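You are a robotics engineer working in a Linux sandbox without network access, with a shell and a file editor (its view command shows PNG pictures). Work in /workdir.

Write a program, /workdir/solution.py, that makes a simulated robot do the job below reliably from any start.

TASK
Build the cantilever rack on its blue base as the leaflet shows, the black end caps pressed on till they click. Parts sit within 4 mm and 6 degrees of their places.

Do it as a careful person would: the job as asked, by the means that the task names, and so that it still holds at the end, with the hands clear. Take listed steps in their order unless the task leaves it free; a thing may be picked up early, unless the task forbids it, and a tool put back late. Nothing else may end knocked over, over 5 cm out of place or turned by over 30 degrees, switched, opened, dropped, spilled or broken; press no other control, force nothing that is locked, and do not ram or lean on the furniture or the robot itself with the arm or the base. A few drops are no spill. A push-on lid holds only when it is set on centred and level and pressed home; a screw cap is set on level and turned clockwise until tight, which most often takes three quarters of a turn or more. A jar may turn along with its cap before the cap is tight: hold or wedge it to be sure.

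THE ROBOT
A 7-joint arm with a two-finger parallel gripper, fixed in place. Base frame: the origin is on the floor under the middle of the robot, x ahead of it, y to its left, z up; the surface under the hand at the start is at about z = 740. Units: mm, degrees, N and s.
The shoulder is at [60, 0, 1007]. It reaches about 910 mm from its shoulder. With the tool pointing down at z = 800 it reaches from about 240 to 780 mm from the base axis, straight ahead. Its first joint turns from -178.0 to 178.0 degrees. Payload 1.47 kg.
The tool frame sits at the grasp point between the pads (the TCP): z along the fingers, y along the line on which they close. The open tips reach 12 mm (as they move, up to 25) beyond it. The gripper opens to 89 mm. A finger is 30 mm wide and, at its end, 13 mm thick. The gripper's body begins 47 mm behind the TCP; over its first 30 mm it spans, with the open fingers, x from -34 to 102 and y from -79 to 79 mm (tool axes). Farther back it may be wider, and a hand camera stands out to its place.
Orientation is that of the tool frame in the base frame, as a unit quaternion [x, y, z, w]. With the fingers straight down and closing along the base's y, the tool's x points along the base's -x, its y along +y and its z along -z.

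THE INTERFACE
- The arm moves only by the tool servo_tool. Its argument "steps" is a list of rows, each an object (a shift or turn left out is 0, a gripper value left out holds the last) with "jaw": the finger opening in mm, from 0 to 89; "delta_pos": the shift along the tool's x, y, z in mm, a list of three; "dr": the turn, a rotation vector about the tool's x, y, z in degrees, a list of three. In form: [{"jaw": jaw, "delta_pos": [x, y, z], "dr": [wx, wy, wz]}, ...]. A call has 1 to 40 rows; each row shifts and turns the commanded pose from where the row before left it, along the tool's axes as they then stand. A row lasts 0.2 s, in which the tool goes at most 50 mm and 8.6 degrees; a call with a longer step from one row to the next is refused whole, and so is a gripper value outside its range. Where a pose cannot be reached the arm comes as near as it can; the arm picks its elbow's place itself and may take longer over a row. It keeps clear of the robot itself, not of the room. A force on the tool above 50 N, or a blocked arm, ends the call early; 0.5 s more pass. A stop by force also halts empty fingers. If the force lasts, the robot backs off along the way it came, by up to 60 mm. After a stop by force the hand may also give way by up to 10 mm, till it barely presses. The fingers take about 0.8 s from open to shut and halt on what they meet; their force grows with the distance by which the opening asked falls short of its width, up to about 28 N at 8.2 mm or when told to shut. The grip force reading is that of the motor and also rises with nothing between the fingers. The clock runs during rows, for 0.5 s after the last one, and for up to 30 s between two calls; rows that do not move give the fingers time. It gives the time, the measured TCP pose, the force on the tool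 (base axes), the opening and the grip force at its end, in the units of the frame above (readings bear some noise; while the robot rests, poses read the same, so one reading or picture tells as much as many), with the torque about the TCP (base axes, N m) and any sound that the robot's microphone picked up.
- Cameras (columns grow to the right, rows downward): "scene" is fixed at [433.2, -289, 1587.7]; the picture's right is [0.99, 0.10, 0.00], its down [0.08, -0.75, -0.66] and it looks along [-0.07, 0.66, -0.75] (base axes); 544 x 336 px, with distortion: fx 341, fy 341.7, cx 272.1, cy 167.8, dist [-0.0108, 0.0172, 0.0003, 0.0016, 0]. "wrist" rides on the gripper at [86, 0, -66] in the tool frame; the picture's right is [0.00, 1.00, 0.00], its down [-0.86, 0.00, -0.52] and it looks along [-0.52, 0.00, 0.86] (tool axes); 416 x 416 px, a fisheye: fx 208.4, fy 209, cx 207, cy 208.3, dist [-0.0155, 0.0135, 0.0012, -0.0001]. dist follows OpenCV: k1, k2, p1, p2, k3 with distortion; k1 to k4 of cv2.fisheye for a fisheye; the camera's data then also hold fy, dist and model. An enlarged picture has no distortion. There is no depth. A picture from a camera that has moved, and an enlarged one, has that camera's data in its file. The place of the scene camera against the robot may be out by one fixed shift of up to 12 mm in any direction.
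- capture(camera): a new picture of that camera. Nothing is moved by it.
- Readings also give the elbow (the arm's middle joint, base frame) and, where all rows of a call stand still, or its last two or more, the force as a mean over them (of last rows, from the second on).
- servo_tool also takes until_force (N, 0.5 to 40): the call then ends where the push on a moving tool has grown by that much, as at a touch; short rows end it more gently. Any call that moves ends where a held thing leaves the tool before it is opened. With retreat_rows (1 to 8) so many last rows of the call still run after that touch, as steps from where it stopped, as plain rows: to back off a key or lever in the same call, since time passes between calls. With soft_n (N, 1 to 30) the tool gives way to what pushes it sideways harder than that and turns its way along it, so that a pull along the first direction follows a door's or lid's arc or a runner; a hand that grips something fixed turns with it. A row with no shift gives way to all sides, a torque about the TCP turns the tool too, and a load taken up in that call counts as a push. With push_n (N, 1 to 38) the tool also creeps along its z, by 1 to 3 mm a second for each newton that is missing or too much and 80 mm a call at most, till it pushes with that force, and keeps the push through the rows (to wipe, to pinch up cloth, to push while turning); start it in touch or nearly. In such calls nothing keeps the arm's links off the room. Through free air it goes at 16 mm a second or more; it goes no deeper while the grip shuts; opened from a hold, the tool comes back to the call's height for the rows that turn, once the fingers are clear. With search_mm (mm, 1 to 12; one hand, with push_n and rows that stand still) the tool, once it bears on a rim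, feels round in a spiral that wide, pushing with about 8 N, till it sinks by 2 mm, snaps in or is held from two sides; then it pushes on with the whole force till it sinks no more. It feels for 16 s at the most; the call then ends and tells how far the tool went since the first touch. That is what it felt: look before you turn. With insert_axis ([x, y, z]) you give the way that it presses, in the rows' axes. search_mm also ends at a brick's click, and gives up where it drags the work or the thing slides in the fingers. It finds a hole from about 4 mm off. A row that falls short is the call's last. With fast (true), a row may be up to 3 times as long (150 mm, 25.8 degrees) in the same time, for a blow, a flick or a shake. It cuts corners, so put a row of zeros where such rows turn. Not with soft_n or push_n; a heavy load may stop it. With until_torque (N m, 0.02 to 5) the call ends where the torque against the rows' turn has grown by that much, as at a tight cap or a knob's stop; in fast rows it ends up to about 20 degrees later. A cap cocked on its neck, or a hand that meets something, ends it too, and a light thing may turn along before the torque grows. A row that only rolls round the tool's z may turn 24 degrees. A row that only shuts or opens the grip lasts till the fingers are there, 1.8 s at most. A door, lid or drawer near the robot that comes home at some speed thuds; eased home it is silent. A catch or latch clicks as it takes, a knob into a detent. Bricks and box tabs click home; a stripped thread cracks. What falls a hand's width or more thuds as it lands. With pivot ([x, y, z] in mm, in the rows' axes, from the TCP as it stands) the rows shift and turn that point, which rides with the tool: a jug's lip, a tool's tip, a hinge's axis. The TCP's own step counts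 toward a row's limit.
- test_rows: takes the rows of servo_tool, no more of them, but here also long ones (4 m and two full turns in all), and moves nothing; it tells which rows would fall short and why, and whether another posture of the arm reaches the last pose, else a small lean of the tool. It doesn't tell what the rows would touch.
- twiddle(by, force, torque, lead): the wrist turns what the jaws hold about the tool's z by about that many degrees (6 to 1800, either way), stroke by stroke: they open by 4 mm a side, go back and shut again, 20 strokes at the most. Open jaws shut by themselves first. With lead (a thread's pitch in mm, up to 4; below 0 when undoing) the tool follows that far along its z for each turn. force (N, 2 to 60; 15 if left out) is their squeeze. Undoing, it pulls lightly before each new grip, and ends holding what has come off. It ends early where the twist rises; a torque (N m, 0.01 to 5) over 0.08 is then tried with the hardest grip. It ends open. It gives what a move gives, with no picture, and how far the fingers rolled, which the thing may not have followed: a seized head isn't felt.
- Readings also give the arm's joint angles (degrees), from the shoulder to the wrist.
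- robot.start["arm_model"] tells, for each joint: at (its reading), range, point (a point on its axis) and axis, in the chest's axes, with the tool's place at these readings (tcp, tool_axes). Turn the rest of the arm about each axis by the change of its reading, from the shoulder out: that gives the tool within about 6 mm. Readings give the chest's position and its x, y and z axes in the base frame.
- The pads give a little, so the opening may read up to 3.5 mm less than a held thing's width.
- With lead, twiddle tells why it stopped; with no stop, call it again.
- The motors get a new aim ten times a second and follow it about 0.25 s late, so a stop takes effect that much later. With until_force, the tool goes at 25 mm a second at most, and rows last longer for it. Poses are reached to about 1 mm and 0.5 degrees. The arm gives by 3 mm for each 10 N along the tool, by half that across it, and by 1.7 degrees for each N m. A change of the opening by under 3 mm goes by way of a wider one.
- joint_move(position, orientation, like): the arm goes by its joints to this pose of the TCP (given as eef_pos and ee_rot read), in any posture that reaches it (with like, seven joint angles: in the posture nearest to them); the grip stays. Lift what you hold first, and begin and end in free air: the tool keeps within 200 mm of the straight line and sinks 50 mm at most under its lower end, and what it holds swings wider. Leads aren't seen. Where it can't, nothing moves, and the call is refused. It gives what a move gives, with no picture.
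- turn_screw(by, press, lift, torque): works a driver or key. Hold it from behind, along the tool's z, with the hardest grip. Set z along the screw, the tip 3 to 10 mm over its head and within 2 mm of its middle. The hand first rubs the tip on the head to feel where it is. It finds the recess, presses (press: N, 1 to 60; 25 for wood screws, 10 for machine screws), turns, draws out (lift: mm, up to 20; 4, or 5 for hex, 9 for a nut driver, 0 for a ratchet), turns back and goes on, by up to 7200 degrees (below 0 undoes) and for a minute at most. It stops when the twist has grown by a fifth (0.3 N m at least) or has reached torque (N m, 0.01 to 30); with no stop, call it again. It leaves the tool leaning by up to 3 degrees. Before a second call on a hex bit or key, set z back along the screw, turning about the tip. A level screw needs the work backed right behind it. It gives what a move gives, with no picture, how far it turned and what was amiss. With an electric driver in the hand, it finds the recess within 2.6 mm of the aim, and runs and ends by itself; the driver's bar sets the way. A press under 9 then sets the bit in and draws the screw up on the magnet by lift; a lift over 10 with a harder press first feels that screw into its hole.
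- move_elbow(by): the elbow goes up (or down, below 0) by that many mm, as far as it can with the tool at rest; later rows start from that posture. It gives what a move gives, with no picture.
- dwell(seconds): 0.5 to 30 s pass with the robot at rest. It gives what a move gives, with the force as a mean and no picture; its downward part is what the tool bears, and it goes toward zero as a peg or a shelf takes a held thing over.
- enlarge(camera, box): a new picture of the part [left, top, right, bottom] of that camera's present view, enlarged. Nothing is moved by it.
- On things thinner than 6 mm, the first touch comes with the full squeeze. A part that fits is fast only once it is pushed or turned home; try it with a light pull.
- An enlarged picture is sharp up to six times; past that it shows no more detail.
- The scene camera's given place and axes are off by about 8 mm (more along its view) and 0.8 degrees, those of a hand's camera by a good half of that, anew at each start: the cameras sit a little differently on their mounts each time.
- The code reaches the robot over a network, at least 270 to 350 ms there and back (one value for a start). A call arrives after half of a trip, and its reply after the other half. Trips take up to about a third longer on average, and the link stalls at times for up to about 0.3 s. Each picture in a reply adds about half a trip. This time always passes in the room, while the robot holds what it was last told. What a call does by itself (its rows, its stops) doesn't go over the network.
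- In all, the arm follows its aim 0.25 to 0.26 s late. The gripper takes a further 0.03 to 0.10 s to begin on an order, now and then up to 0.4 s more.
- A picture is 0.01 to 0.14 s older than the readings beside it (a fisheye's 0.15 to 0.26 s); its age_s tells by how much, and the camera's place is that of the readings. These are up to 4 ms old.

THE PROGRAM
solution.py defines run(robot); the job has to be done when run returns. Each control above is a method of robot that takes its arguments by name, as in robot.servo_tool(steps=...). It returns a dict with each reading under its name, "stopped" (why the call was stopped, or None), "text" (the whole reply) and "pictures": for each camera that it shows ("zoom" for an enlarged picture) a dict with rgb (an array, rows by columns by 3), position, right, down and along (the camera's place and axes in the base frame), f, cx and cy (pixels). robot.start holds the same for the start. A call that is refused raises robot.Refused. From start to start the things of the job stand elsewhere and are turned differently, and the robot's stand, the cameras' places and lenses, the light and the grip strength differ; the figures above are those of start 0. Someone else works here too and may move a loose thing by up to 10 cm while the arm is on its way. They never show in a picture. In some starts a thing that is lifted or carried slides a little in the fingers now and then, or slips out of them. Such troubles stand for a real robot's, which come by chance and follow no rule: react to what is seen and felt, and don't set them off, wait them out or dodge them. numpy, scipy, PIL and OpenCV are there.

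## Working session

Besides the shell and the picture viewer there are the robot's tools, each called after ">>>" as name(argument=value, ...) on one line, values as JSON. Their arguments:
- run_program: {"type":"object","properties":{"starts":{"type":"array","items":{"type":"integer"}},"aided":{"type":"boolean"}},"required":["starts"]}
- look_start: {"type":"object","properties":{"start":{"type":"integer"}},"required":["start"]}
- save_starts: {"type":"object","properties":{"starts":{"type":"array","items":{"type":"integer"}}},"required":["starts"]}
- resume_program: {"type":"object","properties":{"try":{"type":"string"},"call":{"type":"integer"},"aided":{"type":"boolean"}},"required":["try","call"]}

Start 0 reads:
time: 0.0
eef_pos: [96.2, 352.6, 1067.7]
ee_rot: [0.0, 1.0, 0.0, 0.0]
force: [0.5, -0.3, -0.8]
moment: [-0.01, -0.02, 0.0]
finger_gap: 88.8
gripper_force: 0.0
joint angles: [83.4, -24.2, 0.6, 123.9, 0.2, 80.3, -96.1]
elbow: [48.7, -70.8, 1297.3]
chest position: [-0.0, 0.1, 1007.0]
chest axes: [[1.0, -0.0002, 0.0], [0.0002, 1.0, 0.0], [0.0, 0.0, 1.0]]
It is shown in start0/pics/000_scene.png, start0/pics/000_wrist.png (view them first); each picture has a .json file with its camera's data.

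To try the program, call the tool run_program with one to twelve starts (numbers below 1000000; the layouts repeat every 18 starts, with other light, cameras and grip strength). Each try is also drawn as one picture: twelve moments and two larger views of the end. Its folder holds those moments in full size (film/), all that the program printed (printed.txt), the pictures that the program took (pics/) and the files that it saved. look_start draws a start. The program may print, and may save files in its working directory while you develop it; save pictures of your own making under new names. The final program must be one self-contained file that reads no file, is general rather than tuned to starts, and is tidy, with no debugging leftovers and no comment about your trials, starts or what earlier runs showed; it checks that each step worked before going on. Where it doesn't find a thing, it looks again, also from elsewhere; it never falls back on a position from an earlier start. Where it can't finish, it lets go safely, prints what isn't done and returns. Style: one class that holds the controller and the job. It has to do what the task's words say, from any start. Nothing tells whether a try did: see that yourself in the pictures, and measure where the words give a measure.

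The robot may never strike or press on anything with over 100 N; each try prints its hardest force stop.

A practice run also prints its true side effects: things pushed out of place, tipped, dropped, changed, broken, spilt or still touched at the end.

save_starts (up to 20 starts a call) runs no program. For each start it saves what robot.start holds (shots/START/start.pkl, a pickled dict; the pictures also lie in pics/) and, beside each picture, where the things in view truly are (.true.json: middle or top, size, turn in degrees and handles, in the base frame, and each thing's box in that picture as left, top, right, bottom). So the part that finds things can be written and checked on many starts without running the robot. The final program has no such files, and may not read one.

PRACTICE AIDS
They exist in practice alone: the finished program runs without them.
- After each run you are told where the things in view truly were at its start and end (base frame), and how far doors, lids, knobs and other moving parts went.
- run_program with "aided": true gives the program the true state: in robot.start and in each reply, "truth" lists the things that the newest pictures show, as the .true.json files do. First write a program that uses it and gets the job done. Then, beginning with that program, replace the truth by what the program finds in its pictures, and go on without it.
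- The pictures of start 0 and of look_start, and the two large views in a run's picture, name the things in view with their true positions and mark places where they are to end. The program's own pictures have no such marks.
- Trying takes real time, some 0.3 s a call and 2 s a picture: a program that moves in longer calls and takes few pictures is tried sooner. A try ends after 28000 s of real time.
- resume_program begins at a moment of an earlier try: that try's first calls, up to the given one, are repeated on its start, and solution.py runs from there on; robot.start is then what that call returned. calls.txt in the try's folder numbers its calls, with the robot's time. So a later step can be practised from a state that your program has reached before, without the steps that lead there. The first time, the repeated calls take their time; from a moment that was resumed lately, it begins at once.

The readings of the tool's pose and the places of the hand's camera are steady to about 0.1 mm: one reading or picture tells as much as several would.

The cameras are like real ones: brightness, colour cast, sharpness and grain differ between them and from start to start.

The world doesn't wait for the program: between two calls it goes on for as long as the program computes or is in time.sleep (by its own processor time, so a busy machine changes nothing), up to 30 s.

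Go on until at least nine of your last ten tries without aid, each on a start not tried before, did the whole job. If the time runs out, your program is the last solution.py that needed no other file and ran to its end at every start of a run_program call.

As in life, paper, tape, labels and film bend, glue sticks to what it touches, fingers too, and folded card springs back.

```bash
cd /workdir; ls -laR . | head -60; cat start0/pics/*.json; nproc; free -g; python3 --version
```

```text
.:
total 16
drwxr-xr-x  4 agent agent 4096 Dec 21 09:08 .
drwxr-xr-x 22 root  root  4096 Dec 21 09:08 ..
drwxr-xr-x  2 agent agent 4096 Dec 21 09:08 pics
drwxr-xr-x  3 agent agent 4096 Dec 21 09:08 start0

./pics:
total 8
drwxr-xr-x 2 agent agent 4096 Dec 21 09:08 .
drwxr-xr-x 4 agent agent 4096 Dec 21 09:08 ..

./start0:
total 12
drwxr-xr-x 3 agent agent 4096 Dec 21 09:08 .
drwxr-xr-x 4 agent agent 4096 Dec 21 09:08 ..
drwxr-xr-x 2 agent agent 4096 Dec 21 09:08 pics

./start0/pics:
total 556
drwxr-xr-x 2 agent agent   4096 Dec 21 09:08 .
drwxr-xr-x 3 agent agent   4096 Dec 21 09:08 ..
-rw-r--r-- 1 agent agent    272 Jan  1  1970 000_scene.json
-rw-r--r-- 1 agent agent 290608 Jan  1  1970 000_scene.png
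-rw-r--r-- 1 agent agent    269 Jan  1  1970 000_wrist.json
-rw-r--r-- 1 agent agent 260955 Jan  1  1970 000_wrist.png
{"position": [433.2, -289.0, 1587.7], "right": [0.995, 0.1003, 0.0], "down": [0.0752, -0.7463, -0.6614], "along": [-0.0663, 0.658, -0.7501], "f": 341.0, "cx": 272.1, "cy": 167.8, "fy": 341.7, "dist": [-0.0108, 0.0172, 0.0003, 0.0016, 0], "model": "radial", "age_s": 0.135}{"position": [9.4, 352.3, 1134.0], "right": [-0.0002, 1.0, -0.0015], "down": [0.8557, 0.001, 0.5175], "along": [0.5175, -0.0012, -0.8557], "f": 208.4, "cx": 207.0, "cy": 208.3, "fy": 209.0, "dist": [-0.0155, 0.0135, 0.0012, -0.0001], "model": "fisheye", "age_s": 0.218}2
               total        used        free      shared  buff/cache   available
Mem:               3           0           3           0           0           3
Swap:              0           0           0
Python 3.13.15
```

View /workdir/start0/pics/000_scene.png

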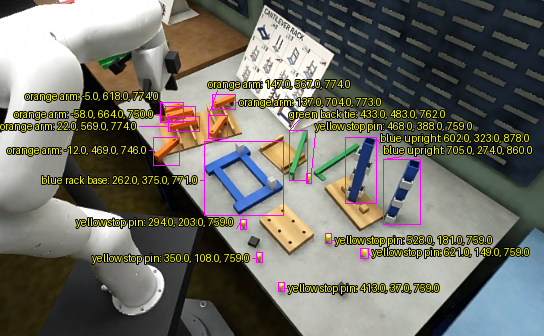

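View /workdir/start0/pics/000_wrist.png

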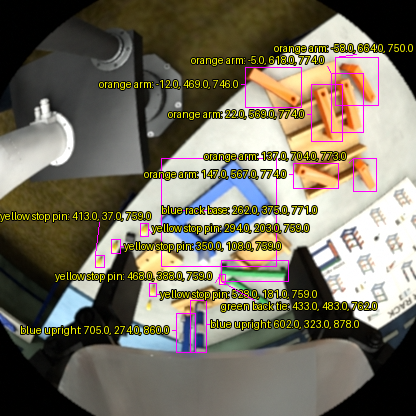

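>>> save_starts(starts=[0,1,2,3,4,5,6,7,8,9,10,11,12,13,14,15,16,17])

```text
shots/0: start.pkl, pics/000_scene.true.json, pics/000_wrist.true.json
shots/1: start.pkl, pics/000_scene.true.json, pics/000_wrist.true.json
shots/2: start.pkl, pics/000_scene.true.json, pics/000_wrist.true.json
shots/3: start.pkl, pics/000_scene.true.json, pics/000_wrist.true.json
shots/4: start.pkl, pics/000_scene.true.json, pics/000_wrist.true.json
shots/5: start.pkl, pics/000_scene.true.json, pics/000_wrist.true.json
shots/6: start.pkl, pics/000_scene.true.json, pics/000_wrist.true.json
shots/7: start.pkl, pics/000_scene.true.json, pics/000_wrist.true.json
shots/8: start.pkl, pics/000_scene.true.json, pics/000_wrist.true.json
shots/9: start.pkl, pics/000_scene.true.json, pics/000_wrist.true.json
shots/10: start.pkl, pics/000_scene.true.json, pics/000_wrist.true.json
shots/11: start.pkl, pics/000_scene.true.json, pics/000_wrist.true.json
shots/12: start.pkl, pics/000_scene.true.json, pics/000_wrist.true.json
shots/13: start.pkl, pics/000_scene.true.json, pics/000_wrist.true.json
shots/14: start.pkl, pics/000_scene.true.json, pics/000_wrist.true.json
shots/15: start.pkl, pics/000_scene.true.json, pics/000_wrist.true.json
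shots/16: start.pkl, pics/000_scene.true.json, pics/000_wrist.true.json
shots/17: start.pkl, pics/000_scene.true.json, pics/000_wrist.true.json
```

```bash
cd /workdir; ls -R shots | head -40; cat shots/0/pics/*scene*.true.json; pip list 2>/dev/null; which gcc g++ cc
```

```text
shots:
0
1
10
11
12
13
14
15
16
17
2
3
4
5
6
7
8
9

shots/0:
pics
start.pkl

shots/0/pics:
000_scene.json
000_scene.png
000_scene.true.json
000_wrist.json
000_wrist.png
000_wrist.true.json

shots/1:
pics
start.pkl

shots/1/pics:
000_scene.json
000_scene.png
000_scene.true.json
{"time_s": 0.0, "things": [{"name": "blue rack base", "centre": [262.0, 375.0, 771.0], "size": [212.0, 160.0, 62.0], "yaw": -48.0, "tilt": 0, "foot_top_z": [740.0, 802.0], "box": [204, 141, 283, 215]}, {"name": "blue upright", "centre": [705.0, 274.0, 860.0], "size": [25.0, 46.0, 240.0], "yaw": -17.0, "tilt": 0, "foot_top_z": [740.0, 980.0], "box": [383, 159, 420, 224]}, {"name": "blue upright", "centre": [602.0, 323.0, 878.0], "size": [25.0, 46.0, 240.0], "yaw": -112.0, "tilt": 0, "foot_top_z": [758.0, 998.0], "box": [345, 137, 376, 203]}, {"name": "orange arm", "centre": [-5.0, 618.0, 774.0], "size": [20.0, 98.0, 46.0], "yaw": -61.0, "tilt": 0, "foot_top_z": [751.0, 797.0], "box": [165, 106, 195, 121]}, {"name": "yellow stop pin", "centre": [468.0, 388.0, 759.0], "size": [14.0, 14.0, 38.0], "yaw": 28.0, "tilt": 0, "foot_top_z": [740.0, 778.0], "box": [306, 173, 311, 183]}, {"name": "orange arm", "centre": [22.0, 569.0, 774.0], "size": [20.0, 98.0, 46.0], "yaw": -61.0, "tilt": 0, "foot_top_z": [751.0, 797.0], "box": [168, 116, 199, 131]}, {"name": "yellow stop pin", "centre": [413.0, 37.0, 759.0], "size": [14.0, 14.0, 38.0], "yaw": 177.0, "tilt": 0, "foot_top_z": [740.0, 778.0], "box": [278, 282, 284, 291]}, {"name": "orange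 arm", "centre": [-58.0, 664.0, 750.0], "size": [20.0, 98.0, 46.0], "yaw": 149.0, "tilt": 16, "foot_top_z": [715.0, 786.0], "box": [160, 102, 183, 122]}, {"name": "yellow stop pin", "centre": [350.0, 108.0, 759.0], "size": [14.0, 14.0, 38.0], "yaw": -162.0, "tilt": 0, "foot_top_z": [740.0, 778.0], "box": [256, 252, 262, 262]}, {"name": "orange arm", "centre": [137.0, 704.0, 773.0], "size": [20.0, 98.0, 46.0], "yaw": -37.0, "tilt": 13, "foot_top_z": [739.0, 806.0], "box": [212, 94, 235, 109]}, {"name": "yellow stop pin", "centre": [294.0, 203.0, 759.0], "size": [14.0, 14.0, 38.0], "yaw": 148.0, "tilt": 0, "foot_top_z": [740.0, 778.0], "box": [240, 219, 246, 229]}, {"name": "orange arm", "centre": [147.0, 567.0, 774.0], "size": [20.0, 98.0, 46.0], "yaw": -15.0, "tilt": 0, "foot_top_z": [751.0, 797.0], "box": [208, 115, 227, 138]}, {"name": "yellow stop pin", "centre": [621.0, 149.0, 759.0], "size": [14.0, 14.0, 38.0], "yaw": -17.0, "tilt": 0, "foot_top_z": [740.0, 778.0], "box": [360, 248, 368, 258]}, {"name": "orange arm", "centre": [-12.0, 469.0, 746.0], "size": [20.0, 98.0, 46.0], "yaw": 153.0, "tilt": 0, "foot_top_z": [723.0, 769.0], "box": [153, 137, 179, 165]}, {"name": "yellow stop pin", "centre": [528.0, 181.0, 759.0], "size": [14.0, 14.0, 38.0], "yaw": -156.0, "tilt": 0, "foot_top_z": [740.0, 778.0], "box": [325, 233, 331, 243]}, {"name": "green back tie", "centre": [433.0, 483.0, 762.0], "size": [200.0, 15.0, 41.0], "yaw": 80.0, "tilt": 2, "foot_top_z": [740.0, 785.0], "box": [289, 130, 307, 180]}]}which: no gcc in (/usr/local/sbin:/usr/local/bin:/usr/sbin:/usr/bin:/sbin:/bin)
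which: no g++ in (/usr/local/sbin:/usr/local/bin:/usr/sbin:/usr/bin:/sbin:/bin)
which: no cc in (/usr/local/sbin:/usr/local/bin:/usr/sbin:/usr/bin:/sbin:/bin)
```

```bash
cd /workdir; python3 -c "
import pickle,pprint
d=pickle.load(open('shots/0/start.pkl','rb'))
for k,v in d.items():
    if k=='pictures':
        for c,p in v.items(): print(c,{a:(b if a!='rgb' else b.shape) for a,b in p.items()})
    else: print(k,v)
"; cat shots/0/pics/*wrist*.true.json; python3 -c "
import cv2,scipy,numpy,PIL;print(cv2.__version__,scipy.__version__,numpy.__version__)"; python3 -m pip list 2>/dev/null; ls /usr/local/lib/python3*/site-packages
python3 -c "
import cv2
im=cv2.imread('shots/0/pics/000_scene.png'); cv2.imwrite('/tmp/a.png',cv2.resize(im,None,fx=3,fy=3,interpolation=cv2.INTER_CUBIC))
im=cv2.imread('shots/0/pics/000_wrist.png'); cv2.imwrite('/tmp/b.png',cv2.resize(im,None,fx=3,fy=3,interpolation=cv2.INTER_CUBIC))"
```

```text
stopped None
text time: 0.0
eef_pos: [96.2, 352.6, 1067.7]
ee_rot: [0.0, 1.0, 0.0, 0.0]
force: [0.5, -0.3, -0.8]
moment: [-0.01, -0.02, 0.0]
finger_gap: 88.8
gripper_force: 0.0
joint angles: [83.4, -24.2, 0.6, 123.9, 0.2, 80.3, -96.1]
elbow: [48.7, -70.8, 1297.3]
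chest position: [-0.0, 0.1, 1007.0]
chest axes: [[1.0, -0.0002, 0.0], [0.0002, 1.0, 0.0], [0.0, 0.0, 1.0]]
time 0.0
eef_pos [96.2, 352.6, 1067.7]
ee_rot [0.0, 1.0, 0.0, 0.0]
force [0.5, -0.3, -0.8]
moment [-0.01, -0.02, 0.0]
finger_gap 88.8
gripper_force 0.0
joint angles [83.4, -24.2, 0.6, 123.9, 0.2, 80.3, -96.1]
elbow [48.7, -70.8, 1297.3]
chest position [-0.0, 0.1, 1007.0]
chest axes [[1.0, -0.0002, 0.0], [0.0002, 1.0, 0.0], [0.0, 0.0, 1.0]]
scene {'position': array([ 433.2, -289. , 1587.7]), 'right': array([0.995 , 0.1003, 0.    ]), 'down': array([ 0.0752, -0.7463, -0.6614]), 'along': array([-0.0663,  0.658 , -0.7501]), 'f': 341.0, 'cx': 272.1, 'cy': 167.8, 'fy': 341.7, 'dist': array([-0.0108,  0.0172,  0.0003,  0.0016,  0.    ]), 'model': 'radial', 'age_s': 0.135, 'rgb': (336, 544, 3)}
wrist {'position': array([   9.4,  352.3, 1134. ]), 'right': array([-2.0e-04,  1.0e+00, -1.5e-03]), 'down': array([0.8557, 0.001 , 0.5175]), 'along': array([ 0.5175, -0.0012, -0.8557]), 'f': 208.4, 'cx': 207.0, 'cy': 208.3, 'fy': 209.0, 'dist': array([-0.0155,  0.0135,  0.0012, -0.0001]), 'model': 'fisheye', 'age_s': 0.218, 'rgb': (416, 416, 3)}
arm_model {'at': [83.43, -24.19, 0.58, 123.88, 0.24, 80.31, -96.08], 'range': [[-175.0, 175.0], [-116.0, 118.0], [-175.0, 175.0], [-3.0, 181.0], [-175.0, 175.0], [-95.0, 178.0], [-175.0, 175.0]], 'point': [[60.0, 0.0, 0.0], [60.0, 0.0, 0.0], [46.3, -119.3, 267.3], [51.2, -71.6, 288.8], [88.1, 277.1, 307.5], [88.1, 277.1, 307.5], [96.1, 352.6, 210.5]], 'axis': [[0.0, 0.0, 1.0], [-0.9934, 0.1145, 0.0], [-0.0469, -0.4071, 0.9122], [-0.9944, 0.1053, -0.0041], [0.1045, 0.9802, -0.1683], [-0.9944, 0.106, 0.0], [0.0, 0.0, -1.0]], 'slides': [False, False, False, False, False, False, False], 'tcp': [96.1, 352.7, 60.7], 'tool_axes': [[-1.0, 0.0002, 0.0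], [0.0002, 1.0, 0.0], [0.0, 0.0, -1.0]]}
```

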